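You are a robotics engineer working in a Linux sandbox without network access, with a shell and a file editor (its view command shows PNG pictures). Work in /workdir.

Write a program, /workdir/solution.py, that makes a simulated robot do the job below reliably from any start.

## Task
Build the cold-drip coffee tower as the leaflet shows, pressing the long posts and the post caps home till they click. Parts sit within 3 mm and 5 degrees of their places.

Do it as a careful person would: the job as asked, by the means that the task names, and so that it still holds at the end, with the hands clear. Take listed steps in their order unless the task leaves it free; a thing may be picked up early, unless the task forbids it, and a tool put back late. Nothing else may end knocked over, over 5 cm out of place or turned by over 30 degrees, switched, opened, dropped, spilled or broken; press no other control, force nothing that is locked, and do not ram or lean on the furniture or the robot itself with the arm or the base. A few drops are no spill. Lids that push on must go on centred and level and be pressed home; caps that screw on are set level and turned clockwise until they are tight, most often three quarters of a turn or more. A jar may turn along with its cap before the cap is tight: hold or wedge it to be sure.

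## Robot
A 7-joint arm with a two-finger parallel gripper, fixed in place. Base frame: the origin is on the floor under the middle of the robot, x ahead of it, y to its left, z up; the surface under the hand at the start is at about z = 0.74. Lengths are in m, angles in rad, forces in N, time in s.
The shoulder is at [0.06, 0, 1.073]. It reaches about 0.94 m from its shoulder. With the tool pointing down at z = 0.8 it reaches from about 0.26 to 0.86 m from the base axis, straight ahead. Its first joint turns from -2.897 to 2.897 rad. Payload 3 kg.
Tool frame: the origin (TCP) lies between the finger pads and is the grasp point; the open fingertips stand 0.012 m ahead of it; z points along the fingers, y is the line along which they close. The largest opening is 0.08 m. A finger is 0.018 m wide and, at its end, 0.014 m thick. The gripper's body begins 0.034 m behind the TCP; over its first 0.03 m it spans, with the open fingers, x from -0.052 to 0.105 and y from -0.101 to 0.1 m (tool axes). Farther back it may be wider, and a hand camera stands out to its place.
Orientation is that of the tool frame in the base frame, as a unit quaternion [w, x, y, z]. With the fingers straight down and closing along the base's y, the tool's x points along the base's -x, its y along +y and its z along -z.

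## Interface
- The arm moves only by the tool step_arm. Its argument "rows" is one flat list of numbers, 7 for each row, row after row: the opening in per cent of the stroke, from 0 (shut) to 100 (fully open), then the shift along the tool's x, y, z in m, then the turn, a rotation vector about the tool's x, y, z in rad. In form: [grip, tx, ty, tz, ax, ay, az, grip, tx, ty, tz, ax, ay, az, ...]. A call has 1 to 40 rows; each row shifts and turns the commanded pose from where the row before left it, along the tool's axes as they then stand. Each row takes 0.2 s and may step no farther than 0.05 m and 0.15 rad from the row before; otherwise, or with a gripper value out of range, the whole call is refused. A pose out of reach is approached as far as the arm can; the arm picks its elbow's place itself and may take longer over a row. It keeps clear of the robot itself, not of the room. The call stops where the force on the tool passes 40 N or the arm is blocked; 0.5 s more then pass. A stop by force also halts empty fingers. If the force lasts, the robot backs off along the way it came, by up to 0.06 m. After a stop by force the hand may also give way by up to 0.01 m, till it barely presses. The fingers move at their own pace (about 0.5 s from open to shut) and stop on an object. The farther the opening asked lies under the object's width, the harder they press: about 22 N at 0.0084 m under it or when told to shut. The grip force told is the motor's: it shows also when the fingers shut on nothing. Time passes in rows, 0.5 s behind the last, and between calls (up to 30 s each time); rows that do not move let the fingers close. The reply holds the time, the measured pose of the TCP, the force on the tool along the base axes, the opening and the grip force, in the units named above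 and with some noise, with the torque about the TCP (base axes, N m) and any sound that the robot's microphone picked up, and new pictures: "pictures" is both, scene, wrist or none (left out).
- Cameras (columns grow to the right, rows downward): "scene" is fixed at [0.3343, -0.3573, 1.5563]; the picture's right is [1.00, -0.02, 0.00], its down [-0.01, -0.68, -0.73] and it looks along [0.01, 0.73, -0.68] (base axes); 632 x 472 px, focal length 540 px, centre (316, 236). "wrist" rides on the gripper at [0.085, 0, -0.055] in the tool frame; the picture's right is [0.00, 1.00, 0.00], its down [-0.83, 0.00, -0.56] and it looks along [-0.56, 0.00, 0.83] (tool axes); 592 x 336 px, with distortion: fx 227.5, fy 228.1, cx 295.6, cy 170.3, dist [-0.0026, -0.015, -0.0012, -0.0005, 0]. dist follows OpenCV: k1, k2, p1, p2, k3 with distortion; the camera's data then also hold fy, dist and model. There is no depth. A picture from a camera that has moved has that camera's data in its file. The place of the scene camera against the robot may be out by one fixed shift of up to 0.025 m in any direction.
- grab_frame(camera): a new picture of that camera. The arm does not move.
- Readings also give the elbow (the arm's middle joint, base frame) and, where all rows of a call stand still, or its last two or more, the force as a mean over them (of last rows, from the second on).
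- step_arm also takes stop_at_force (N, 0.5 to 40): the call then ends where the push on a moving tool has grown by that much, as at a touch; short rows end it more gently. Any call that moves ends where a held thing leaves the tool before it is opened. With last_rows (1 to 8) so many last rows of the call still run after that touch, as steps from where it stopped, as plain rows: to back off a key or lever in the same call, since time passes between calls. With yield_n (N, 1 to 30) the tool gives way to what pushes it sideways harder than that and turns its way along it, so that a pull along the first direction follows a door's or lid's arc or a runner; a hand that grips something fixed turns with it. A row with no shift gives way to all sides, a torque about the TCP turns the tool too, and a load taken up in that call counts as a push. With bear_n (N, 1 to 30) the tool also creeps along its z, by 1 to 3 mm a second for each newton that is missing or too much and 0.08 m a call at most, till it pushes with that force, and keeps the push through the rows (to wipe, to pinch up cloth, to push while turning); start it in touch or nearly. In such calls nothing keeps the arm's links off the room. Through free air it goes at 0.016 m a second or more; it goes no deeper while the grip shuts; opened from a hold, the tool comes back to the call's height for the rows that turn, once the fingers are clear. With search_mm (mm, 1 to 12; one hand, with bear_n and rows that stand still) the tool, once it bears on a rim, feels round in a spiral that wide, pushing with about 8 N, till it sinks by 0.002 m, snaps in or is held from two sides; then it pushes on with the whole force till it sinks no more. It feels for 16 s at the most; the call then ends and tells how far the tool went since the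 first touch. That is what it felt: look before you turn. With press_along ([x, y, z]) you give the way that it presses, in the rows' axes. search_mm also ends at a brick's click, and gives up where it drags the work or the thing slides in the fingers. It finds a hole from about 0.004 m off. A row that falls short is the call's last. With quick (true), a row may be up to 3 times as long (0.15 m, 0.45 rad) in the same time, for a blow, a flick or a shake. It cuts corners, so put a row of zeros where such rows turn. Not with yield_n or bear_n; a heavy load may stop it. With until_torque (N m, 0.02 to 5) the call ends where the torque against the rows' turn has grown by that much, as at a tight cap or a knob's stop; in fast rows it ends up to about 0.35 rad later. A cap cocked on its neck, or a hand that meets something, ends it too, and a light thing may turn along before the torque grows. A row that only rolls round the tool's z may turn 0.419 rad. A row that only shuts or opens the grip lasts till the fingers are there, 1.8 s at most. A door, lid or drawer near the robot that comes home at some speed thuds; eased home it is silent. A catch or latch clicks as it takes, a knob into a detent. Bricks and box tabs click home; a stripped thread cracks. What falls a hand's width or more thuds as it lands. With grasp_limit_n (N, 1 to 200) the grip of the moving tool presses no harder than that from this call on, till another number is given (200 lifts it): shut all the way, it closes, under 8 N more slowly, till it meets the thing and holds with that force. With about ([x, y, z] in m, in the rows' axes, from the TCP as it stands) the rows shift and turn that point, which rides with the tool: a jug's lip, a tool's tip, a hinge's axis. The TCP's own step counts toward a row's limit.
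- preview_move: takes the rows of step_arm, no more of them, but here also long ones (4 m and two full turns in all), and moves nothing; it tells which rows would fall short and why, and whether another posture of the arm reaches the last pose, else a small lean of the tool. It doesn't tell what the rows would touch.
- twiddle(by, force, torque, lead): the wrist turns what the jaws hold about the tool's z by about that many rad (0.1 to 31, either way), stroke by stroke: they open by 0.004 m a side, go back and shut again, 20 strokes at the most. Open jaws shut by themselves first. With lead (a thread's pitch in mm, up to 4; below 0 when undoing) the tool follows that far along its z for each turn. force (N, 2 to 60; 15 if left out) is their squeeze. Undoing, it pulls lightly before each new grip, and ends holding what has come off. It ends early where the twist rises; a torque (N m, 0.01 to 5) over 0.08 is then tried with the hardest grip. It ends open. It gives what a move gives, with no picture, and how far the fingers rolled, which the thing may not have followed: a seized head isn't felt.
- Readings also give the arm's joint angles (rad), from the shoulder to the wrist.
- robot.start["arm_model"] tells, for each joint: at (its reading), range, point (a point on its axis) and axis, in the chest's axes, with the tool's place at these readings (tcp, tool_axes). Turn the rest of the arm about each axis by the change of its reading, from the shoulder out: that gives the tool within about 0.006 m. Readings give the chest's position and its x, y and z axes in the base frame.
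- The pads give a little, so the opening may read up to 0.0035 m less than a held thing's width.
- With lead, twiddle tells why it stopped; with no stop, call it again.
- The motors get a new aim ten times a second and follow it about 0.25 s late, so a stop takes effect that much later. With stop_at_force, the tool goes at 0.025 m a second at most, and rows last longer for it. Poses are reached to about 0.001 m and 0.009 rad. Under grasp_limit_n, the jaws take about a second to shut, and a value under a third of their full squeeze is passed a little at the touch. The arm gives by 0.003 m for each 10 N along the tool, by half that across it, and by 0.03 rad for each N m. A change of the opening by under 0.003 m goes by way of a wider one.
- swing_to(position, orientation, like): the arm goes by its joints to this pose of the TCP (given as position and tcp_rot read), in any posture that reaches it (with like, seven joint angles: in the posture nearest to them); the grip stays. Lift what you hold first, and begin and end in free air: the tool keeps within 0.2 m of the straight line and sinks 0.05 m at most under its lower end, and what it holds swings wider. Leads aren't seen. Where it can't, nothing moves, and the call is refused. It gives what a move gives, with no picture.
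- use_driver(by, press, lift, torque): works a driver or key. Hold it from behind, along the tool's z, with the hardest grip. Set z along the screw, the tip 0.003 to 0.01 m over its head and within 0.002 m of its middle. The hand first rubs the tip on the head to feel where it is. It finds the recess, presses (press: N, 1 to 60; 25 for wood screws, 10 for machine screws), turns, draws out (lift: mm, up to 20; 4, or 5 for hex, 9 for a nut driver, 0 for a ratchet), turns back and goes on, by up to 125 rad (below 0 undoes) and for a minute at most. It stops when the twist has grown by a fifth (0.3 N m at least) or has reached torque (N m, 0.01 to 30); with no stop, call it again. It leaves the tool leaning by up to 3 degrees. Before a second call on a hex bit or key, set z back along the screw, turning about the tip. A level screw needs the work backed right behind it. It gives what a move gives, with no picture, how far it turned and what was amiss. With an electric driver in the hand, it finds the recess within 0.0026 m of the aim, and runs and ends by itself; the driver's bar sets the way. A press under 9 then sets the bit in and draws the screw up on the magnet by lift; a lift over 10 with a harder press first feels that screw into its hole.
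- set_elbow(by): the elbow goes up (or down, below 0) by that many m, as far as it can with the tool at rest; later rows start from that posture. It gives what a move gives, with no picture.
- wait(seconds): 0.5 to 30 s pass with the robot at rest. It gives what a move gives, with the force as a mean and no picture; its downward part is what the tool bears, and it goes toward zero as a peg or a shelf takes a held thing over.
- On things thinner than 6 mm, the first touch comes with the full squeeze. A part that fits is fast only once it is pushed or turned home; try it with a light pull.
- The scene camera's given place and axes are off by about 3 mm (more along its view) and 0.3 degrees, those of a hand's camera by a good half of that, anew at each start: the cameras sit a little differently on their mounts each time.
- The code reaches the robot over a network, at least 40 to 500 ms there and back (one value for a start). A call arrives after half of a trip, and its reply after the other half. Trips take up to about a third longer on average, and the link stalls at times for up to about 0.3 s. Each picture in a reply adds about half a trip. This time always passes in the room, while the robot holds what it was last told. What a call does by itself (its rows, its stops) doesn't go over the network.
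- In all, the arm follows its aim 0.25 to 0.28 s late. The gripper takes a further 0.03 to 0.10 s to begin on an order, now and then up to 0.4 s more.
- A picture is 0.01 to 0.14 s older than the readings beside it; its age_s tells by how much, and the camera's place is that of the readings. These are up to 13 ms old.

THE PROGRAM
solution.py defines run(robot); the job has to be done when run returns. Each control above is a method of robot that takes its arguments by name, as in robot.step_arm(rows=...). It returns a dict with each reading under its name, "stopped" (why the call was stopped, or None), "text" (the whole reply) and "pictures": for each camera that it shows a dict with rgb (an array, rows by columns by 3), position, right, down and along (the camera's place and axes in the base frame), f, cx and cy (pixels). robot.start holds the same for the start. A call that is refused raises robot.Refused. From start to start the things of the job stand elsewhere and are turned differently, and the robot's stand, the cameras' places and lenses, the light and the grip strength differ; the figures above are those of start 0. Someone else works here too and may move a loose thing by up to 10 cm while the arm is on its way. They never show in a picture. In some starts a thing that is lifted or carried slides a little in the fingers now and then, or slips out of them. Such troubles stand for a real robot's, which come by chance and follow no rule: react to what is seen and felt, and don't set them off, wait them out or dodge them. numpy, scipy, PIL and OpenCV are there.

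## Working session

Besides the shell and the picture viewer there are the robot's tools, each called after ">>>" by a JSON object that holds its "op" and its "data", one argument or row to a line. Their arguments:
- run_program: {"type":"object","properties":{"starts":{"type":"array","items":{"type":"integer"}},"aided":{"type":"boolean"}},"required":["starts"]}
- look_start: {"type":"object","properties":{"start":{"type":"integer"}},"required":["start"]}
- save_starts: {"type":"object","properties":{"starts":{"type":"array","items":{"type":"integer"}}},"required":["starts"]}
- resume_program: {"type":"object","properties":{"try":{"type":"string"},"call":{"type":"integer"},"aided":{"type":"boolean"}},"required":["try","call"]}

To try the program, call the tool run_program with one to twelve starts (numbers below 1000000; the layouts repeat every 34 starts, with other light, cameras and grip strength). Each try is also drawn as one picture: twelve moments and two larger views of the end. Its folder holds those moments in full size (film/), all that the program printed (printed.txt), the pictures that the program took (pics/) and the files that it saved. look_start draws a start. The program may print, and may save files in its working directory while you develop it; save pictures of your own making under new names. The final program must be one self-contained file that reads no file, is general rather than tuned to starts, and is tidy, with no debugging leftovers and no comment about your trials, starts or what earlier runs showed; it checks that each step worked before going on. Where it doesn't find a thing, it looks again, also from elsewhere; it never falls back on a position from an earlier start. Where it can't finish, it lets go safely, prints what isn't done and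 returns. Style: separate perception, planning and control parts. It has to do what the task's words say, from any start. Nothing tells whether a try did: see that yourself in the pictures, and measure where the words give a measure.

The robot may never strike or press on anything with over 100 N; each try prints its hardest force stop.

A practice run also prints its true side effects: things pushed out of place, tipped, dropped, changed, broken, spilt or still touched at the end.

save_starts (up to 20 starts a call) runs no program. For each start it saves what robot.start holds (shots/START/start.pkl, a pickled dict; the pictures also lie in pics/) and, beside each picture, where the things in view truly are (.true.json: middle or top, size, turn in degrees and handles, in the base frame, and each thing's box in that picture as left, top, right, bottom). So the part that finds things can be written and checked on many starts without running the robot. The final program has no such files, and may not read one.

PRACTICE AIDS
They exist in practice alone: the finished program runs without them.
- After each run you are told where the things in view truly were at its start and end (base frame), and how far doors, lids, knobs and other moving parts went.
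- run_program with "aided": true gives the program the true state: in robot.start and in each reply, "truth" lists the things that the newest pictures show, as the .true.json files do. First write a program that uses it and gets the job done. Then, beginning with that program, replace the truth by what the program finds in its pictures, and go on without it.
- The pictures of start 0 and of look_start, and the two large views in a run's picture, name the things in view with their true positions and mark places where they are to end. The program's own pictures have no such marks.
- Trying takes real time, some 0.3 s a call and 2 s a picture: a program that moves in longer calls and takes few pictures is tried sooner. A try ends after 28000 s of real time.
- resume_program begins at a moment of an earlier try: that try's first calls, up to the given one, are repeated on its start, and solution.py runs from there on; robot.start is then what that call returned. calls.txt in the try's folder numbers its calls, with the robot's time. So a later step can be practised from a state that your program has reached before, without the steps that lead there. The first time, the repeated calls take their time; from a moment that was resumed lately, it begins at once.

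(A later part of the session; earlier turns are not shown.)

View /workdir/view/a.png

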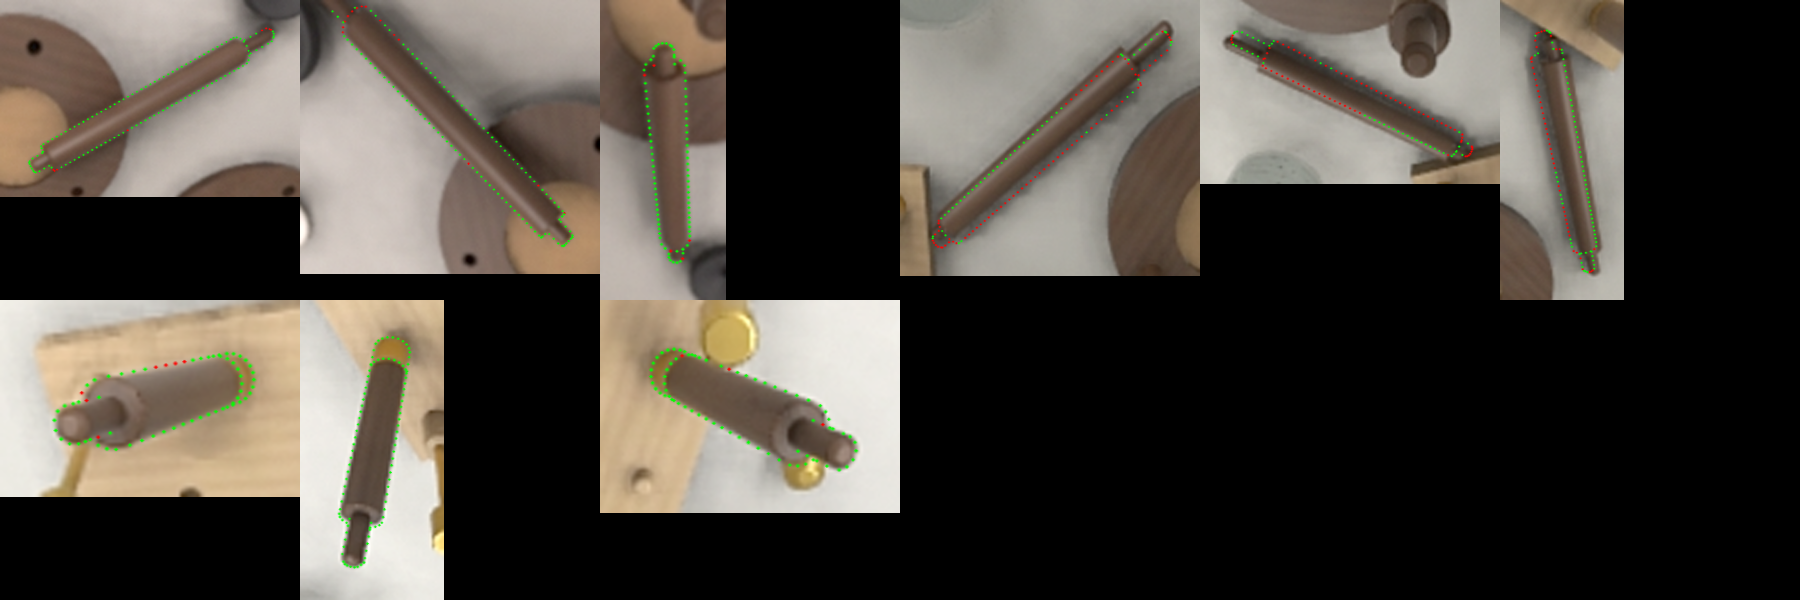

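```bash
cd /workdir; ls; wc -l src/*; cat src/a_geom.py src/b_shape.py src/c_kit.py
```

```text
dev
pics
runs
shots
solution.py
src
src_026
start0
view
  106 src/a_geom.py
   85 src/b_shape.py
  166 src/c_kit.py
  175 src/d_view.py
  412 src/e_find.py
  359 src/f_plan.py
  103 src/g_arm.py
  381 src/h_job.py
 1787 total
"""Builds the cold-drip coffee tower in the order of its leaflet.

Sections: geometry, the kit, perception, planning, control, the job.
"""
from copy import copy
from dataclasses import dataclass, field, replace
from functools import cached_property

import cv2
import numpy as np
from scipy import ndimage
from scipy.spatial.transform import Rotation

# ============================================================== geometry

MM = 1e-3
DEG = np.pi / 180
UP = np.array([0.0, 0.0, 1.0])


def rotation(vector):
    return cv2.Rodrigues(np.asarray(vector, float))[0]


def turn_of(matrix):
    return Rotation.from_matrix(matrix).as_rotvec()


def unit(v):
    v = np.asarray(v, float)
    return v / np.maximum(np.linalg.norm(v, axis=-1, keepdims=True), 1e-12)


def norm(v):
    return float(np.linalg.norm(v))


def wrap(angle, period=2 * np.pi):
    return (angle + period / 2) % period - period / 2


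def heading(angle):
    return np.array([np.cos(angle), np.sin(angle), 0.0])


def swing_between(a, b):
    """The least rotation that takes the unit vector a to b."""
    axis = np.cross(a, b)
    return rotation(unit(axis) * np.arctan2(norm(axis), a @ b))


class Pose:
    """A rigid placement: rotation matrix R and origin p."""

    def __init__(self, p=(0, 0, 0), R=None):
        self.p = np.array(p, float)
        self.R = np.eye(3) if R is None else np.array(R, float)

    def __matmul__(self, other):
        return Pose(self.R @ other.p + self.p, self.R @ other.R)

    def __call__(self, points):
        return np.asarray(points) @ self.R.T + self.p

    def inverse(self):
        return Pose(-self.R.T @ self.p, self.R.T)

    def shifted(self, by):
        return Pose(self.p + by, self.R)

    def nudged(self, six):
        """Shifted and turned in its own axes."""
        return self @ Pose(six[:3], rotation(six[3:6]))

    @property
    def axis(self):
        return self.R[:, 2]

    @property
    def yaw(self):
        return float(np.arctan2(self.R[1, 0], self.R[0, 0]))

    @property
    def lean(self):
        return float(np.arccos(np.clip(self.R[2, 2], -1, 1)))


def standing(point, yaw=0.0):
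    return Pose(point, rotation(UP * yaw))


def pointing(point, axis):
    return Pose(point, swing_between(UP, unit(axis + 1e-9 * heading(0))))


def hand_down(yaw, pitch=0.0):
    """The tool pointing down, its camera looking toward yaw; a pitch above zero swings the fingers that way."""
    return rotation(UP * yaw) @ rotation([0, -pitch, 0]) @ np.diag([-1.0, 1.0, -1.0])


def between(a, b, share):
    return Pose(a.p + share * (b.p - a.p), a.R @ rotation(share * turn_of(a.R.T @ b.R)))


def flat(v):
    return np.asarray(v) * [1, 1, 0]


# ============================================================== the kit

class Lathe:
    """A solid of revolution. Its section is a closed polygon of (radius, height) corners in mm, counter-clockwise.

    Its edges in a picture are its silhouettes and the rings at the corners listed in marks.
    """

    def __init__(self, section, marks=(), centre=(0, 0, 0), clear=False, hollow=False):
        self.corners = np.array(section, float) * MM
        self.marks, self.clear, self.hollow = marks, clear, hollow
        self.centre = np.array(centre, float) * MM
        sides = np.roll(self.corners, -1, 0) - self.corners
        self.normals = unit(np.c_[sides[:, 1], -sides[:, 0]])
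        self.low, self.high = self.corners[:, 1].min(), self.corners[:, 1].max()
        self.radius = self.corners[:, 0].max()
        self.cell = 0.25 * MM
        cells = np.round((self.corners - [0, self.low]) / self.cell).astype(np.int32) + [0, 4]
        filled = np.zeros((cells[:, 1].max() + 5, cells[:, 0].max() + 5), np.uint8)
        self.filled = cv2.erode(cv2.fillPoly(filled, [cells], 1), np.ones((3, 3), np.uint8)) > 0

    def hides(self, points, eye):
        """Which of the points lie behind this solid, seen from the eye."""
        if self.clear or self.hollow:
            return np.zeros(len(points), bool)
        start = points - self.centre
        ray = unit(eye - points)
        flat = np.maximum((ray[:, :2] ** 2).sum(1), 1e-9)
        mid = -(start[:, :2] * ray[:, :2]).sum(1) / flat
        half = np.sqrt(np.maximum(mid ** 2 - ((start[:, :2] ** 2).sum(1) - self.radius ** 2) / flat, 0))
        rise = np.where(np.abs(ray[:, 2]) < 1e-6, 1e-6, ray[:, 2])
        ends = np.sort([(self.low - start[:, 2]) / rise, (self.high - start[:, 2]) / rise], 0)
        first = np.maximum(np.maximum(mid - half, ends[0]), 0)
        last = np.minimum(np.minimum(mid + half, ends[1]), np.linalg.norm(eye - points, axis=1))
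        hidden = np.zeros(len(points), bool)
        met = last > first
        along = first[met, None] + (last - first)[met, None] * np.linspace(0.02, 0.98, 24)
        path = start[met, None] + along[..., None] * ray[met, None]
        row = np.clip((path[..., 2] - self.low) / self.cell + 4.5, 0, self.filled.shape[0] - 1).astype(int)
        col = np.clip(np.hypot(path[..., 0], path[..., 1]) / self.cell + 0.5, 0, self.filled.shape[1] - 1).astype(int)
        hidden[met] = self.filled[row, col].any(1)
        return hidden

    def edges(self, eye, spacing):
        """Points on the edges seen from the eye, their tangents and the outward directions there."""
        eye = eye - self.centre
        found = []
        for i, (r, z) in enumerate(self.corners):
            before, after = self.normals[i - 1], self.normals[i]
            r1, z1 = self.corners[(i + 1) % len(self.corners)]
            convex = before[0] * after[1] - before[1] * after[0] > 0
            if r > 0 and (i in self.marks or (convex and not self.hollow)):
                angle = np.linspace(0, 2 * np.pi, max(12, int(2 * np.pi * r / spacing)), endpoint=False)
                out = np.c_[np.cos(angle), np.sin(angle), 0 * angle]
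                ring = r * out + z * UP
                facing = [((n[0] * out + n[1] * UP) * (eye - ring)).sum(1) > 0 for n in (before, after)]
                keep = facing[0] ^ facing[1]
                if i in self.marks:
                    keep = facing[0] | facing[1] | self.clear
                both = before + after
                found.append((ring[keep], np.cross(UP, out)[keep], (both[0] * out + both[1] * UP)[keep]))
            if after[0] > 0.05 and max(r, r1) > 0 and not self.hollow:
                cosine = (r + after[1] / after[0] * (z - eye[2])) / max(np.hypot(*eye[:2]), 1e-9)
                if abs(cosine) < 1:
                    for side in (-1, 1):
                        out = heading(np.arctan2(eye[1], eye[0]) + side * np.arccos(cosine))
                        a, b = r * out + z * UP, r1 * out + z1 * UP
                        count = max(1, int(norm(np.cross(b - a, unit(eye - a))) / spacing))
                        line = a + (np.arange(count)[:, None] + 0.5) / count * (b - a)
                        found.append((line, np.tile(unit(b - a), (count, 1)),
                                      np.tile(after[0] * out + after[1] * UP, (count, 1))))
        points, tangents, outward = (np.vstack(column) for column in zip(*found))
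        return points + self.centre, tangents, outward


def solid(*outer, **options):
    """A lathe that is filled up to its axis, from its outer corners, bottom to top."""
    return Lathe([*outer, (0, outer[-1][1]), (0, outer[0][1])], **options)


def bore(radius, top, centre):
    """The mouth of a hole."""
    return Lathe([(radius + 1, top), (radius, top), (radius, top - 1)], marks=(1,), centre=centre, hollow=True)


@dataclass(eq=False)
class Kind:
    """One sort of part. Its measures are in mm, heights counted from its foot.

    rings are circles (radius, height) that stand out in a picture from above, and
    patches are areas (inner radius, outer radius, height, tint) of a known colour.
    """
    name: str
    count: int
    lathes: list
    patches: list
    rings: list = ()
    usual: float = 0    # the score that its rings and patches usually reach
    raised: float = 0   # how far its foot stands over the table before it is used
    width: float = 0    # its width where the fingers hold it
    hold: float = 0     # how low the fingertips may reach on it
    entry: float = 0    # how deep it sinks into its seat

    @property
    def height(self):
        return max(lathe.high for lathe in self.lathes)

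    @property
    def radius(self):
        return max(lathe.radius for lathe in self.lathes)

    @property
    def tints(self):
        return {tint for *_, tint in self.patches}

    @cached_property
    def corners(self):
        return np.vstack([lathe.corners for lathe in self.lathes if not lathe.hollow])

    def hull(self, count):
        """Rings of that many points round its corners."""
        return np.array([r * heading(2 * np.pi * k / count) + z * UP for r, z in self.corners if r for k in range(count)])


# Tints against the white table: lightness, red over blue, and green over both, as logarithms.
WALNUT, CORK, BRASS = (-1.22, 0.47, -0.04), (-0.47, 0.57, 0.05), (-0.6, 0.9, 0.25)
BLACK, STEEL, MESH = (-1.5, -0.06, -0.02), (-0.59, -0.05, -0.01), (-0.24, 0.04, 0.01)
GLASS, DEEP_GLASS, COLLAR = (-0.22, -0.05, 0.02), (-0.41, -0.04, 0.02), (-1.0, -0.04, 0.0)

SOCKETS = np.array([66 * heading(k * 120 * DEG) for k in range(3)])

BASE = Kind('tower base', 1,
            [Lathe([(84, 3), (84, 22), (39.8, 22), (39.8, 17), (0, 17), (0, 3)]), *(bore(5.1, 22, s) for s in SOCKETS)],
            rings=[(84, 20), (39, 20)], usual=0.55, patches=[(44, 78, 20, WALNUT), (0, 34, 20, CORK)])
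SHELF = Kind('round shelf', 2,
             [Lathe([(84, 0), (84, 12), (28.3, 12), (28.3, 0)]), *(bore(5.7, 12, s) for s in SOCKETS)],
             rings=[(84, 8), (28, 8)], usual=0.68, patches=[(34, 78, 8, WALNUT)], width=55.7, hold=2.5, entry=25)
LONG_POST = Kind('long post', 3,
                 [solid((3.8, 0), (5, 1.5), (5, 13), (10, 13), (10, 164), (5, 164), (5, 187), (3.3, 189))],
                 patches=[(0, 5, 45, WALNUT), (0, 5, 95, WALNUT), (0, 5, 155, WALNUT)],
                 raised=5, width=10, hold=165, entry=13)
SHORT_POST = Kind('short post', 3,
                  [solid((10, 0), (10, 16), (10, 106), (5, 106), (5, 127), (3.3, 129), marks=(1,))],
                  patches=[(0, 5, 32, WALNUT), (0, 5, 82, WALNUT)],
                  raised=18, width=10, hold=108, entry=13)
NEEDLE = Kind('valve needle', 1, [solid((0.5, 0), (3, 9), (3, 109), (8, 109), (8, 126.5), (7, 127.5))],
              patches=[(0, 5, 116, BRASS)], raised=4, width=16, hold=111, entry=107)
CAP = Kind('post cap', 3, [solid((10, 0), (10, 16.4), (5.1, 22))],
           rings=[(10, 8)], usual=0.25, patches=[(0, 7, 8, BRASS)], width=20, hold=3, entry=11)
FILTER = Kind('filter disc', 1, [solid((21, 0), (22, 1.5), (22, 5), (2.5, 5), (2.5, 44), (7, 44), (7, 57.5))],
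              rings=[(22, 4), (7, 50)], usual=0.26, patches=[(8, 18, 4, MESH)], width=14, hold=51, entry=67)
SHOWER_LID = Kind('shower lid', 1,
                  [Lathe([(22, 0), (23, 1.5), (23, 7), (28, 7), (28, 19), (25, 19), (21, 3), (0, 3), (0, 0)], marks=(5,))],
                  rings=[(24.5, 20)], usual=0.55, patches=[(0, 20, 14, STEEL)], width=56, hold=8, entry=7)
FUNNEL_LID = Kind('funnel lid', 1, [solid((20, 0), (22, 2), (22, 8), (27.8, 8), (27.8, 19), (26.8, 20))],
                  rings=[(28, 14)], usual=0.65, patches=[(0, 23, 14, BLACK)], width=55, hold=9, entry=8)
FLASK_LID = Kind('flask lid', 1, [solid((20, 0), (22, 2), (22, 8), (28.8, 8), (28.8, 19), (27.8, 20)), bore(4.5, 20, (0, 0, 0))],
                 rings=[(29, 14)], usual=0.62, patches=[(7, 24, 14, WALNUT)], width=57, hold=9, entry=8)
CARAFE = Kind('glass carafe', 1,
              [solid((36, 0), (38.8, 3), (38.8, 52), (32, 70), (25.8, 86.3), (25.8, 105), marks=(5,), clear=True)],
              rings=[(38, 4), (38.8, 50), (25, 100)], usual=0.35, patches=[(0, 30, 50, GLASS)], width=51.6, hold=91, entry=5)
CYLINDER = Kind('grounds cylinder', 1,
                [Lathe([(34, 17.6), (34, 25.3), (27.6, 25.3), (27.6, 17.6)]),
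                 solid((27.5, 25.3), (27.5, 74.6), marks=(1,), clear=True)],
                rings=[(34, 20), (27, 75)], usual=0.33, patches=[(28, 33, 20, COLLAR), (0, 20, 50, DEEP_GLASS)],
                width=55, hold=58, entry=17.5)
FLASK = Kind('water flask', 1,
             [Lathe([(34.1, 15.3), (34.1, 21), (27.5, 21), (27.5, 15.3)]),
              solid((27.7, 21), (33.5, 27), (41.2, 38), (45.7, 48), (45.5, 58), (44.1, 68), (36.4, 78), (27.2, 87.7),
                    (27.2, 104.6), marks=(8,), clear=True)],
             rings=[(34, 20), (45.7, 50), (26.5, 100)], usual=0.26, patches=[(0, 38, 50, GLASS)], width=54.4, hold=90, entry=15.3)

KINDS = [BASE, SHELF, LONG_POST, SHORT_POST, FLASK, CARAFE, CYLINDER,
         FUNNEL_LID, FLASK_LID, SHOWER_LID, FILTER, NEEDLE, CAP]
RACK_SLOTS = [(LONG_POST, -38, 56), (LONG_POST, 22, 56), (LONG_POST, 82, 56),
              (SHORT_POST, -56, 0), (SHORT_POST, 0, 0), (SHORT_POST, 56, 0), (NEEDLE, 109, 0)]
RACK_TOP = np.array([(u, v, 18, 22) for u in np.linspace(-60, 115, 8) for v in (-6, 27, 60)] + [(109, 0, 52, 9)])
TABLE = 0.74
STROKE = 0.08
UPRIGHT = 12 * DEG


@dataclass(eq=False)
class Part:
    kind: Kind
    pose: Pose          # of its foot
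    slot: tuple = None  # its place in the rack, while it stands there

    @property
    def middle(self):
        return self.pose(UP * self.kind.height / 2)

    @property
    def upright(self):
        return self.pose.lean < UPRIGHT


def racked(rack, slots):
    return [Part(kind, rack @ Pose(np.array([u, v, kind.raised]) * MM), (kind, u, v)) for kind, u, v in slots]


@dataclass
class Step:
    """One line of the leaflet: a kind goes on the part that guides it, its foot that many mm over the table."""
    kind: Kind
    guide: Kind
    height: float
    socket: bool = False
    clicks: bool = False
    drop: float = 1.5   # how far over its seat it is let go, to settle by its own weight


LEAFLET = [*[Step(LONG_POST, BASE, 9.5, socket=True, clicks=True, drop=3)] * 3,
           Step(CARAFE, BASE, 17.2),
           Step(FUNNEL_LID, CARAFE, 114.2),
           Step(SHELF, LONG_POST, 172.5),
           Step(CYLINDER, SHELF, 166.5),
           Step(FILTER, CYLINDER, 174, drop=18),
           Step(SHOWER_LID, CYLINDER, 234.5),
           *[Step(SHORT_POST, SHELF, 184.2, socket=True)] * 3,
           Step(SHELF, SHORT_POST, 289.8),
           *[Step(CAP, SHELF, 301.5, socket=True, clicks=True, drop=0)] * 3,
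           Step(FLASK, SHELF, 285.7),
           Step(FLASK_LID, FLASK, 382.3),
           Step(NEEDLE, FLASK_LID, 295)]


def steps_left(tower):
    left = list(LEAFLET)
    for part in tower[1:]:
        left.remove(next(step for step in left if step.kind is part.kind))
    return left


def seats(step, tower):
    """The free places in the tower for the part of this step."""
    guides = [part.pose for part in tower if part.kind is step.guide]
    yaw = tower[0].pose.yaw
    if step.kind is SHELF:
        places = [np.mean([post.p for post in guides], 0)]
        yaw += np.mean([wrap(np.arctan2(*(post.p - places[0])[1::-1]) - yaw, 120 * DEG) for post in guides])
    else:
        places = guides[-1](SOCKETS * MM) if step.socket else [guides[-1].p]
    poses = [standing(flat(place) + (TABLE + step.height * MM) * UP, yaw) for place in places]
    return [pose for pose in poses if not any(part.kind is step.kind and norm(part.pose.p - pose.p) < 0.02 for part in tower)]


def sits_at(part, pose):
    return norm(part.pose.p - pose.p) < 2.7 * MM and part.pose.lean < 4 * DEG
```

```bash
cd /workdir; cat src/d_view.py; sed -n 1,420p src/e_find.py
```

```text
# ============================================================== perception

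class View:
    """A picture with its camera. A hand camera's view also knows the tool's pose and the fingers in it."""

    def __init__(self, picture, tool=None, opening=None):
        left, _, right = np.linalg.svd(np.array([picture['right'], picture['down'], picture['along']]).T)
        self.given = Pose(picture['position'], left @ right)
        self.camera = self.given
        self.tool, self.opening = tool, opening
        self.focal = np.array([picture['f'], picture.get('fy', picture['f'])])
        self.middle = np.array([picture['cx'], picture['cy']])
        self.dist = np.array(picture.get('dist', np.zeros(5)), float)
        self.rgb = np.asarray(picture['rgb'])
        self.usable = np.zeros(self.rgb.shape[:2], np.uint8)
        self.usable[3:-3, 3:-3] = 1
        if tool is not None:
            self.mask_fingers()

    @cached_property
    def light(self):
        return cv2.GaussianBlur((np.float32(self.rgb) / 255) ** 1.7, (0, 0), 0.7)

    @cached_property
    def tint(self):
        """Each pixel's colour against the white of the table."""
        colours = np.float32(self.rgb[self.usable > 0])
        level = colours.sum(1)
        white = np.median(colours[level >= np.percentile(level, 75)], 0)
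        ratio = np.log((cv2.GaussianBlur(np.float32(self.rgb), (0, 0), 0.8) + 1) / (white + 1))
        return (ratio @ np.array([[1 / 3, 1, -0.5], [1 / 3, 0, 1], [1 / 3, -1, -0.5]])).astype(np.float32)

    def mask_fingers(self):
        to_camera = self.given.inverse() @ self.tool
        pad = [(x, y, z) for x in (-11, 11) for y in (-0.5, 16) for z in (-8, 14)]
        shank = [(x, y, z) for x in (-12, 12) for y, z in ((8, -4), (17, -4), (12, -22), (29, -22), (12, -40), (29, -40))]
        for side in (-1, 1):
            for piece in (pad, shank):
                corners = (np.array(piece) * MM + [0, self.opening / 2, 0]) * [1, side, 1]
                hull = cv2.convexHull(self.pixels(to_camera(corners)).round().astype(np.int32))
                cv2.fillConvexPoly(self.usable, hull, 0)

    def pixels(self, q):
        """Pixels of points given in the camera's axes. Points far outside the field land outside the picture."""
        xy = q[..., :2] / np.maximum(q[..., 2:], 1e-3)
        x, y = xy[..., 0], xy[..., 1]
        r = np.minimum(x * x + y * y, 3.0)
        k1, k2, p1, p2, k3 = self.dist
        gain = 1 + r * (k1 + r * (k2 + r * k3))
        inside = x * x + y * y < 3.0
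        bent = np.stack([x * gain + inside * (2 * p1 * x * y + p2 * (r + 2 * x * x)),
                         y * gain + inside * (2 * p2 * x * y + p1 * (r + 2 * y * y))], -1)
        return bent * self.focal + self.middle

    def project(self, points):
        return self.pixels(self.camera.inverse()(points))

    def rays(self, pixels):
        matrix = np.array([[self.focal[0], 0, self.middle[0]], [0, self.focal[1], self.middle[1]], [0, 0, 1]])
        xy = cv2.undistortPoints(np.array(pixels, float).reshape(-1, 1, 2), matrix, self.dist)[:, 0]
        return unit(np.c_[xy, np.ones(len(xy))] @ self.camera.R.T)

    def sees(self, pixels):
        return sample(self.usable, pixels, cv2.INTER_NEAREST) > 0


def sample(image, pixels, how=cv2.INTER_LINEAR):
    """The image's values at an array of pixels of any shape."""
    flat = np.clip(pixels.reshape(-1, 2), -1e4, 1e4).astype(np.float32)
    count = len(flat)
    grid = np.resize(flat, (count // 1024 + 1, 1024, 2)) if count else np.zeros((1, 1, 2), np.float32)
    values = cv2.remap(image, grid, None, how)
    return values.reshape(-1, *image.shape[2:])[:count].reshape(*pixels.shape[:-1], *image.shape[2:])


@dataclass
class Trace:
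    """A shape's expected edge points in one view, and where the picture has an edge near each."""
    points: np.ndarray
    normals: np.ndarray
    pixels: np.ndarray
    found: np.ndarray = None
    strength: np.ndarray = None


def outline(view, lathes, in_camera, screens=(), gap=2.5):
    """The visible edge points of lathes that have the given pose in the camera's axes.

    screens are pairs (lathes, pose in the camera's axes) of other things that may stand in front.
    """
    eye = in_camera.inverse().p
    spacing = gap * max(norm(eye - lathes[0].centre - UP * lathes[0].high / 2), 0.06) / view.focal[0]
    points, tangents, outward = (np.vstack(c) for c in zip(*(lathe.edges(eye, spacing) for lathe in lathes)))
    keep = view.sees(view.pixels(in_camera(points)))
    for lathe in lathes:
        keep[keep] = ~lathe.hides(points[keep], eye)
    for others, pose in screens:
        there = pose.inverse()
        for lathe in others:
            keep[keep] = ~lathe.hides((there @ in_camera)(points[keep]), there.p)
    points, tangents, outward = points[keep], tangents[keep], outward[keep]
    pixels = view.pixels(in_camera(points))
    along = unit(view.pixels(in_camera(points + 1e-4 * tangents)) - pixels)
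    normals = np.c_[along[:, 1], -along[:, 0]]
    flip = ((view.pixels(in_camera(points + 1e-4 * outward)) - pixels) * normals).sum(1) < 0
    normals[flip] *= -1
    return Trace(points, normals, pixels)


def match_edges(view, trace, reach):
    """Finds the clearest edge across each point of the trace, within reach pixels."""
    steps = np.arange(-reach - 1.5, reach + 1.51, 0.5)
    along = trace.normals[:, ::-1] * [1, -1]
    spots = trace.pixels[:, None] + steps[:, None] * trace.normals[:, None]
    profile = sum(sample(view.light, spots + k * along[:, None], cv2.INTER_CUBIC) for k in (-0.8, 0.8)) / 2
    level = 1.2 * (np.maximum(profile.mean(1, keepdims=True), 0) + 0.03) ** 0.7
    slope = np.linalg.norm((profile[:, 4:] - profile[:, :-4]) / level, axis=2)
    slope *= view.sees(spots[:, 4:]) & view.sees(spots[:, :-4])
    middle, offsets = slope[:, 1:-1], steps[3:-3]
    peak = (middle >= slope[:, :-2]) & (middle > slope[:, 2:]) & (slope[:, :-2] > 0) & (slope[:, 2:] > 0)
    best = np.argmax(peak * np.sqrt(middle) * np.exp(-0.5 * (offsets / reach) ** 2), 1)
    rows = np.arange(len(best))
    a, b, c = (slope[rows, best + k] for k in range(3))
    offset = offsets[best] + 0.25 * (a - c) / np.minimum(a - 2 * b + c, -1e-9) * peak[rows, best]
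    trace.found = trace.pixels + offset[:, None] * trace.normals
    trace.strength = b * peak[rows, best]


@dataclass
class Fit:
    x: np.ndarray
    support: float
    count: int
    spread: np.ndarray
    traces: list = field(default_factory=list)


FAINT_EDGE = 0.035


def fit_edges(sightings, sigma, reaches):
    """Finds the parameters for which modelled edges lie on the pictures' edges.

    A sighting is (view, lathes, placing, screens); placing(x) is the lathes' pose in the camera's axes.
    sigma is the spread expected of each parameter. One more, by how much the edges look too far out, is added.
    """
    sigma = np.append(sigma, 0.5)
    x = np.zeros(len(sigma))

    def misses(x):
        return np.concatenate([((view.pixels(placing(x[:-1])(t.points)) - t.found) * t.normals).sum(1) + x[-1]
                               for (view, _, placing, _), t in zip(sightings, traces)])

    for reach in reaches:
        traces = [outline(view, lathes, placing(x[:-1]), screens) for view, lathes, placing, screens in sightings]
        if sum(len(t.points) for t in traces) < 8:
            return Fit(x[:-1], 0.0, 0, sigma[:-1])
        for (view, *_), trace in zip(sightings, traces):
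            trace.pixels += x[-1] * trace.normals
            match_edges(view, trace, reach)
        strength = np.concatenate([t.strength for t in traces])
        trust = np.clip((strength - FAINT_EDGE) / 0.15, 0, 1)
        miss = misses(x)
        slopes = np.array([(misses(x + 1e-3 * step) - miss) / 1e-3 for step in np.diag(sigma)]).T
        move = np.zeros(len(x))
        for scale in np.geomspace(reach, max(0.25 * reach, 0.45), 5):
            weight = trust / (1 + ((miss + slopes @ move) / scale) ** 2) ** 2
            normal = slopes.T @ (weight[:, None] * slopes) + np.eye(len(x))
            move = -np.linalg.solve(normal, slopes.T @ (weight * miss) + x / sigma)
        x = x + move * sigma
    good = (np.abs(miss + slopes @ move) < 1.0) & (strength > FAINT_EDGE)
    spread = np.sqrt(np.diag(np.linalg.inv(normal))) * sigma
    return Fit(x[:-1], float(good.mean()), len(good), spread[:-1], traces)


def likeness(tints, tint):
    """How well colours agree with a tint, from 0 to 1. Dark and strong colours vary more."""
    chroma = 0.03 + 0.025 * abs(tint[0]) + 0.15 * abs(tint[1])
    spread = np.float32([0.12 + 0.2 * abs(tint[0]), chroma, 0.8 * chroma])
    return np.exp(((tints - np.float32(tint)) / spread) ** 2 @ np.float32([-0.5] * 3))


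class Chart:
    """Several views laid onto level planes over one square of the table, to find the parts standing there."""
    CELL = 2 * MM

    def __init__(self, views, middle, half, ground=TABLE):
        self.views, self.ground = views, ground
        self.size = 4 * int(half / self.CELL / 2)
        self.corner = flat(middle) - (self.size - 1) / 2 * self.CELL * np.array([1, 1, 0])

    def laid(self, height, images):
        """The weighted sum of one image for each view, laid onto the plane at that height, and the sum of the weights.

        images(view, lay) gives that image; lay carries one of the view's own onto the plane.
        """
        steps = (np.arange(self.size // 4) * 4 + 1.5) * self.CELL
        x, y = np.meshgrid(steps, steps)
        points = self.corner + np.dstack([x, y, 0 * x + self.ground + height * MM])
        total, cover = 0, 0
        for view in self.views:
            pixels = view.project(points).clip(-1e4, 1e4).astype(np.float32)
            steep = (unit(view.camera.p - points)[..., 2].clip(0) ** 3).astype(np.float32)
            pixels, steep = (cv2.resize(coarse, (self.size, self.size)) for coarse in (pixels, steep))
            weight = steep * cv2.erode(cv2.remap(view.usable, pixels, None, cv2.INTER_NEAREST), None)
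            total = total + weight * images(view, lambda image: cv2.remap(image, pixels, None, cv2.INTER_LINEAR))
            cover = cover + weight
        return total, cover

    def offsets(self, radius):
        steps = np.arange(-int(radius * MM / self.CELL) - 3, int(radius * MM / self.CELL) + 4) * self.CELL / MM
        return (steps[None] + 1j * steps[:, None]).astype(np.complex64)

    def roundness(self, radius, height):
        """How well the edges on a plane lie along a circle round each cell."""
        def directions(view, lay):
            light = lay(view.tint[..., 0])
            u, v = cv2.Sobel(light, cv2.CV_32F, 1, 0), cv2.Sobel(light, cv2.CV_32F, 0, 1)
            return np.array([u * u - v * v, 2 * u * v]) / (u * u + v * v + 0.03)

        edges, cover = self.laid(height, directions)
        offsets = self.offsets(radius)
        ring = np.exp(-0.5 * ((np.abs(offsets) - radius) / 1.5) ** 2)
        ring /= ring.sum()
        turned = ring * np.exp(2j * np.angle(offsets))
        agreement = cv2.filter2D(edges[0], -1, turned.real.copy()) + cv2.filter2D(edges[1], -1, turned.imag.copy())
        return agreement.clip(0) / (cv2.filter2D(cover, -1, ring) + 0.1)

    def coloured(self, inner, outer, height, tint):
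        """How well a ring-shaped area round each cell has that tint."""
        alike, cover = self.laid(height, lambda view, lay: lay(likeness(view.tint, tint)))
        distance = np.abs(self.offsets(outer))
        area = ((distance >= inner) & (distance <= outer)).astype(np.float32)
        area /= area.sum()
        return cv2.filter2D(alike, -1, area).clip(0) / (cv2.filter2D(cover, -1, area) + 0.05)

    def colour(self, kind):
        return np.prod([self.coloured(inner, outer, height + kind.raised, tint)
                        for inner, outer, height, tint in kind.patches], 0) ** (1 / len(kind.patches))

    def point(self, row, column):
        return self.corner + [column * self.CELL, row * self.CELL, self.ground]

    def guesses(self, kind, most):
        """The likeliest places of a kind on the table, the best first, each with its share of the usual score."""
        shape = np.mean([self.roundness(radius, height) for radius, height in kind.rings], 0)
        score = shape * self.colour(kind) / kind.usual
        rows, columns = np.nonzero((score == ndimage.maximum_filter(score, 9)) & (score > 0.3))
        best = np.argsort(-score[rows, columns])[:most]
        return [(self.point(rows[i], columns[i]), float(score[rows[i], columns[i]])) for i in best]

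    def rack_guesses(self, slots, most):
        """The likeliest poses of a rack in which these slots (kind, u, v) are filled."""
        maps = {kind: np.sqrt(self.colour(kind)) for kind in {kind for kind, _, _ in slots}}
        guesses = []
        for yaw in np.arange(0, 360, 2) * DEG:
            cells = np.round(standing((0, 0, 0), yaw)([(u, v, 0) for _, u, v in slots]) * MM / self.CELL).astype(int)
            score = sum(np.roll(maps[kind], (-y, -x), (0, 1)) for (kind, _, _), (x, y, _) in zip(slots, cells))
            guesses.append((score.max(), standing(self.point(*np.unravel_index(score.argmax(), score.shape)), yaw)))
        scores = np.array([score for score, _ in guesses])
        best = np.argsort(-scores * (scores == ndimage.maximum_filter1d(scores, 9, mode='wrap')))[:most]
        return [guesses[i][1] for i in best]


def best_views(views, part, most):
    """The views that show a part whole and from nearest."""
    rim = [part.kind.radius * heading(angle) + z * UP for angle in range(6) for z in (0, part.kind.height)]
    merits = [view.sees(view.project(part.pose(rim))).mean() ** 2 / norm(view.camera.p - part.pose.p) for view in views]
    return [views[i] for i in np.argsort(merits)[::-1][:most] if merits[i] > 0]


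def with_sockets(views, part):
    """A base or shelf, turned about its axis to where its three sockets break the wood's colour."""
    angles = np.arange(120) * 3 * DEG
    circle = part.pose(part.kind.height * UP + norm(SOCKETS[0]) * MM * np.array([heading(a) for a in angles]))
    total = np.zeros(len(angles))
    for view in views:
        pixels = view.project(circle)
        tints = sample(view.tint, pixels)
        odd = np.linalg.norm(tints - np.median(tints, 0), axis=1).clip(0, 0.6) * view.sees(pixels)
        total += ndimage.gaussian_filter1d(odd, 1, mode='wrap') - ndimage.gaussian_filter1d(odd, 4, mode='wrap')
    return Part(part.kind, part.pose @ standing((0, 0, 0), angles[np.argmax(total.reshape(3, -1).sum(0))]))


def screens_for(view, part, others):
    """The other parts that may hide some of this one, each with its pose in the camera's axes."""
    to_camera = view.camera.inverse()
    middles = [other.middle - view.camera.p for other in [part, *others]]
    widths = [np.arctan2(np.hypot(other.kind.radius, other.kind.height / 2), 0.8 * norm(middle))
              for other, middle in zip([part, *others], middles)]
    return [(other.kind.lathes, to_camera @ other.pose) for other, middle, width in zip(others, middles[1:], widths[1:])
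< truncated lines 294-300 >
    def motion(x):
        return pivot.nudged([x[0], x[1], 0, 0, 0, x[2]]) @ pivot.inverse()

    def placing(view, part):
        return lambda x: view.camera.inverse() @ motion(x) @ part.pose

    sightings = [(view, part.kind.lathes, placing(view, part), screens_for(view, part, [*parts, *others]))
                 for view in views for part in parts]
    fit = fit_edges(sightings, [spread, spread, swivel + 1e-6], reaches)
    return motion(fit.x), fit


def locate_freely(views, part, others, spread, tilt, reaches):
    """Shifts and tilts a part every way until it matches the views. Returns it in its new pose, and the fit."""
    half = Pose(UP * part.kind.height / 2)

    def pose(x):
        return (part.pose @ half).nudged(x) @ half.inverse()

    def placing(view):
        return lambda x: view.camera.inverse() @ pose(x)

    fit = fit_edges([(view, part.kind.lathes, placing(view), screens_for(view, part, others)) for view in views],
                    [spread] * 3 + [tilt, tilt, 0.05 if part.kind is SHELF else 1e-6], reaches)
    return Part(part.kind, pose(fit.x)), fit


def overlaps(part, others):
    return any(norm(flat(part.pose.p - other.pose.p)) < part.kind.radius + other.kind.radius - 6 * MM for other in others)


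def identify(chart, wanted, known):
    """As many of the wanted kinds as can be found standing on the table, apart from the parts already known."""
    candidates = []
    for kind in dict.fromkeys(wanted):
        for point, score in chart.guesses(kind, wanted.count(kind) + 8):
            part = Part(kind, standing(point))
            views = best_views(chart.views, part, 4)
            if views and not overlaps(part, known):
                turns = kind in (BASE, SHELF)
                part = with_sockets(views, part) if turns else part
                motion, fit = locate(views, [part], known, swivel=0.05 * turns, reaches=(3, 2, 1.5))
                if fit.support > 0.55:
                    candidates.append((fit.support + 0.3 * min(score, 1), Part(kind, motion @ part.pose)))
    found = []
    for merit, part in sorted(candidates, key=lambda candidate: -candidate[0]):
        taken = sum(other.kind is part.kind for other in found)
        if merit > 0.85 and taken < wanted.count(part.kind) and not overlaps(part, found):
            found.append(part)
    return found


def identify_rack(chart, slots, known):
    """The pose of the rack with these slots filled, or None."""
    best, support = None, 0.6
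    for rack in chart.rack_guesses(slots, 3):
        parts = racked(rack, slots)
        views = best_views(chart.views, parts[len(parts) // 2], 4)
        if views and not any(overlaps(part, known) for part in parts):
            motion, fit = locate(views, parts, known, swivel=0.04, reaches=(4, 3, 2, 1.5))
            if fit.support > support:
                best, support = motion @ rack, fit.support
    return best


def fit_in_hand(view, kind, grasp, spread, reaches):
    tool = view.camera.inverse() @ view.tool
    axes = Pose(R=grasp.R)

    def moved(x):
        return axes.nudged(x) @ axes.inverse() @ grasp

    fit = fit_edges([(view, kind.lathes, lambda x: tool @ moved(x), ())],
                    [*spread, 0.02 if kind is SHELF else 1e-6], reaches)
    return moved(fit.x), fit


def locate_in_hand(view, kind, grasp):
    """Where a held part is in the tool's axes, starting from the grasp last known."""
    firm, firm_fit = fit_in_hand(view, kind, grasp, [1 * MM, 1 * MM, 0.2 * MM, 0.006, 0.006], (6, 4, 3, 2, 1.5))
    slid, slid_fit = fit_in_hand(view, kind, grasp, [3 * MM, 3 * MM, 5 * MM, 0.04, 0.04], (20, 14, 10, 7, 5, 3, 2, 1.5))
    return slid if slid_fit.support > firm_fit.support + 0.1 else firm


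def calibrate(views, base):
    """Finds how the hand camera really sits, from views of the base from all sides. Returns that and the base's pose."""
    def pose(x):
        return base.pose.nudged([x[0], x[1], 0, 0, 0, x[2]])

    def placing(view):
        return lambda x: view.given.nudged(x[3:]).inverse() @ pose(x)

    fit = fit_edges([(view, BASE.lathes, placing(view), ()) for view in views],
                    [4 * MM, 4 * MM, 0.05] + [3 * MM] * 3 + [0.005] * 3, (6, 4, 3, 2, 1.5, 1.5))
    return fit.x[3:], pose(fit.x), fit


def standing_points(first, second):
    """Points of the room, from corners that two nearby views have in common."""
    before, after = (view.rgb.mean(2).astype(np.uint8) for view in (first, second))
    corners = cv2.goodFeaturesToTrack(before, 800, 0.02, 4, mask=cv2.erode(first.usable, np.ones((13, 13))))
    if corners is None:
        return np.zeros((0, 3))
    rays = first.rays(corners)
    guess = second.project(first.camera.p + 0.3 * rays).astype(np.float32)[:, None]
    tracking = dict(winSize=(13, 13), maxLevel=2, flags=cv2.OPTFLOW_USE_INITIAL_FLOW)
    there, tracked, _ = cv2.calcOpticalFlowPyrLK(before, after, corners, guess.copy(), **tracking)
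    back = cv2.calcOpticalFlowPyrLK(after, before, there, there - (guess - corners), **tracking)[0]
    others = second.rays(there)
    normal = np.cross(rays, others)
    depth = (np.cross(second.camera.p - first.camera.p, others) * normal).sum(1) / ((normal ** 2).sum(1) + 1e-12)
    points = first.camera.p + depth[:, None] * rays
    sound = (tracked[:, 0] > 0) & second.sees(there[:, 0]) & (np.linalg.norm(back - corners, axis=2)[:, 0] < 0.5)
    return points[sound & (depth > 0.05) & (np.linalg.norm(second.project(points) - there[:, 0], axis=1) < 0.7)]


def clutter_in(pairs, parts):
    """Whatever else stands up from the table, such as the leaflet, as thin columns (x, y, top, radius)."""
    points = np.vstack([standing_points(*pair) for pair in pairs])
    keep = (points[:, 2] > TABLE + 0.02) & (points[:, 2] < TABLE + 0.3)
    for part in parts:
        keep &= np.hypot(*(points - part.pose.p)[:, :2].T) > part.kind.radius + 0.025
    points = points[keep]
    points = points[(np.linalg.norm(points[:, None] - points, axis=2) < 0.03).sum(1) > 4]
    points = points[np.argsort(-points[:, 2])]
    points = points[np.unique(np.round(points[:, :2] / 0.02), axis=0, return_index=True)[1]]
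    return np.c_[points, np.full(len(points), 0.012)]


def evidence(view, kind, known):
    """For each pixel, from -1 to 1: whether it has the colour of this kind. Known parts and the fingers count nothing."""
    alike = cv2.dilate(np.max([likeness(view.tint, tint) for tint in kind.tints], 0), None)
    signs = np.clip(3 * alike - 1, -1, 1)
    for same in (False, True):
        covered = np.zeros(signs.shape, np.uint8)
        for part in known:
            points = view.camera.inverse()(part.pose(part.kind.hull(12)))
            if bool(part.kind.tints & kind.tints) == same and points[:, 2].min() > 0.01:
                cv2.fillConvexPoly(covered, cv2.convexHull(view.pixels(points).clip(-1e4, 1e4).astype(np.int32)), 1)
        signs = np.where(cv2.dilate(covered, None, iterations=3), 0 if same else signs.clip(0), signs)
    return (signs * view.usable).astype(np.float32)


def directions(spacing):
    """Unit vectors all round, about that many rad apart, among them the level and the upright ones."""
    leans = np.linspace(0, np.pi, 2 * int(np.ceil(np.pi / 2 / spacing)) + 1)
    return np.array([np.sin(lean) * heading(angle) + np.cos(lean) * UP for lean in leans
                     for angle in np.linspace(0, 2 * np.pi, int(2 * np.pi * np.sin(lean) / spacing) + 1, endpoint=False)])


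def stray_guesses(views, kind, known, middle, half, ceiling):
    """Poses of any lean in which a part of this kind would fill space that has its colour from all sides, the best first."""
    cell = max(4 * MM, half / 100)
    corner = flat(middle) + [-half, -half, TABLE + cell / 2]
    size = np.array([2 * half, 2 * half, ceiling - TABLE]) // cell
    cells = corner + cell * np.moveaxis(np.indices(size.astype(int), dtype=np.float32), 0, -1)
    total, count = 0, 0
    for view in views:
        pixels = view.project(cells)
        total, count = total + sample(evidence(view, kind, known), pixels), count + view.sees(pixels)
    cloud = total / (count + 1)

    half_axis = UP * kind.height / 2
    body = kind.hull(6) - half_axis
    body = body[np.hypot(*body.T[:2]) > kind.radius / 2] * [0.7, 0.7, 0.85]
    if kind.height > 2.2 * kind.radius:
        body = np.vstack([body, np.linspace(-0.9, 0.9, 12)[:, None] * half_axis])
    extent = max(kind.radius, kind.height / 2)
    smooth = ndimage.uniform_filter(cloud, 2 * int(0.6 * kind.radius / cell) + 1, mode='nearest').ravel()
    centres = cells.reshape(-1, 3)[np.argsort(-smooth)[:3000]]
    guesses = []
    for axis in directions(min(0.012 / extent, 0.5)):
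        turned = pointing((0, 0, 0), axis)
        index = np.clip((centres[:, None] + turned(body) - corner) / cell + 0.5, 0, size - 1).astype(int)
        scores = cloud[index[..., 0], index[..., 1], index[..., 2]].mean(1)
        gap = centres[:, 2] + turned(kind.hull(8) - half_axis)[:, 2].min() - TABLE
        scores = np.where(gap > -cell, scores - 0.1 * np.tanh(gap / 0.02), -1)
        for _ in range(3):
            best = scores.argmax()
            guesses.append((scores[best], centres[best], axis))
            scores[np.linalg.norm(centres - centres[best], axis=1) < 0.03] = -1
    chosen = []
    for score, centre, axis in sorted(guesses, key=lambda guess: -guess[0]):
        if score > 0.05 and len(chosen) < 90 and sum(norm(centre - other) < 0.03 for other, _ in chosen) < 40:
            chosen.append((centre, axis))
    return [pointing(centre - axis * kind.height / 2, axis) for centre, axis in chosen if kind is not SHELF or axis[2] > 0]


def find_astray(views, kind, known, guesses):
    """The part of that kind that the views show near one of the guessed poses, or None."""
    def refined(part, most, *limits):
        seen = best_views(views, part, most)
        part, fit = locate_freely(seen, with_sockets(seen, part) if kind is SHELF else part, known, *limits)
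        twin = any(other.kind is kind and norm(other.middle - part.middle) < 0.01 for other in known)
        return part, fit.support * fit.count / (fit.count + 8) * (not twin)

    rough = sorted((refined(Part(kind, pose), 3, 8 * MM, 0.15, (10, 6, 3, 2)) for pose in guesses), key=lambda pair: -pair[1])
    part, support = max((refined(part, 6, 3 * MM, 0.06, (5, 3, 2, 1.5, 1.5)) for part, _ in rough[:6]),
                        key=lambda pair: pair[1], default=(None, 0))
    if support < 0.55:
        return None
    return Part(kind, standing(part.pose.p, part.pose.yaw)) if part.pose.lean < 2 * DEG else part


class Bench:
    """What is known to be on the table: the loose parts, the tower from its base up, and other things."""

    def __init__(self):
        self.loose, self.tower = [], []
        self.rack, self.slots = None, list(RACK_SLOTS)
        self.clutter = np.zeros((0, 4))
        self.spots = []     # places that are known to be on the table
        self.shunned = []   # poses of the tool at which something went wrong

    @property
    def parts(self):
        return self.tower + self.loose

    def missing(self):
        return [kind for kind in KINDS for _ in range(kind.count - sum(part.kind is kind for part in self.parts))]

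    def add(self, part):
        self.loose.append(part)
        self.slots = list(dict.fromkeys(self.slots + [part.slot] * bool(part.slot)))

    def remove(self, part):
        self.loose.remove(part)
        self.slots = [slot for slot in self.slots if slot != part.slot]

    def move_tower(self, motion):
        for part in self.tower:
            part.pose = motion @ part.pose

    def take_in(self, chart):
        """Adds the missing parts that stand in the chart, on the table or in the rack."""
        if len(self.slots) > 1 and not any(part.slot for part in self.loose):
            rack = identify_rack(chart, self.slots, self.parts)
            if rack:
                self.rack, self.loose = rack, self.loose + racked(rack, self.slots)
        self.loose += identify(chart, [kind for kind in self.missing() if not kind.raised], self.parts)

    def take_in_astray(self, views, middle, half):
        """Adds the missing parts that the views show in any other pose, be it in their place in the tower."""
        ceiling = max(part.middle[2] for part in self.tower) + 0.12
        for kind in self.missing():
            places = [seat for step in steps_left(self.tower)[:1] if step.kind is kind for seat in seats(step, self.tower)]
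            empty = [slot for slot in RACK_SLOTS if slot[0] is kind and all(part.slot != slot for part in self.loose)]
            homes = racked(self.rack, empty) if self.rack else []
            guesses = stray_guesses(views, kind, self.parts, middle, half, ceiling)
            part = find_astray(views, kind, self.parts, places + [home.pose for home in homes] + guesses)
            if part and any(sits_at(part, seat) for seat in places):
                self.tower.append(part)
            elif part:
                self.add(next((home for home in homes if sits_at(part, home.pose)), part))

    def check(self, views, place):
        """Forgets the parts near a place that the views show to be gone. Of the tower, only the uncovered ones count."""
        uncovered = [part for part in self.tower[1:] if not any(
            other.pose.p[2] > part.pose.p[2] + 5 * MM and norm(flat(other.pose.p - part.pose.p)) < other.kind.radius
            for other in self.tower)]
        for part in self.loose + uncovered:
            if norm(flat(part.middle - place)) < 0.2:
                motion, fit = locate(best_views(views, part, 4), [part], self.parts, swivel=0.03 * (part.kind is SHELF))
                if part in uncovered:
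                    if fit.count > 40 and fit.support < 0.35:
                        self.tower.remove(part)
                elif fit.support > 0.5:
                    part.pose = motion @ part.pose
                elif fit.count > 20:
                    self.loose.remove(part)

    def follow_tower(self, views):
        """Finds the tower again, wherever it has been pushed, by its topmost disc. Tells whether it did."""
        disc = [part for part in self.tower if part.kind in (BASE, SHELF)][-1]
        motions = [Pose()]
        for point, _ in Chart(views, disc.pose.p, 0.25, disc.pose.p[2]).guesses(disc.kind, 2):
            yaw = with_sockets(views, Part(disc.kind, standing(point))).pose.yaw
            motions += [standing(point, yaw + turn * DEG) @ disc.pose.inverse() for turn in (0, 120, 240)]
        best, support = None, 0.45
        for motion in motions:
            parts = [Part(part.kind, motion @ part.pose) for part in self.tower]
            further, fit = locate(best_views(views, parts[0], 3), parts, swivel=0.04)
            if fit.support > support:
                best, support = further @ motion, fit.support + 0.02
        if best:
            self.move_tower(best)
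        return best is not None
```

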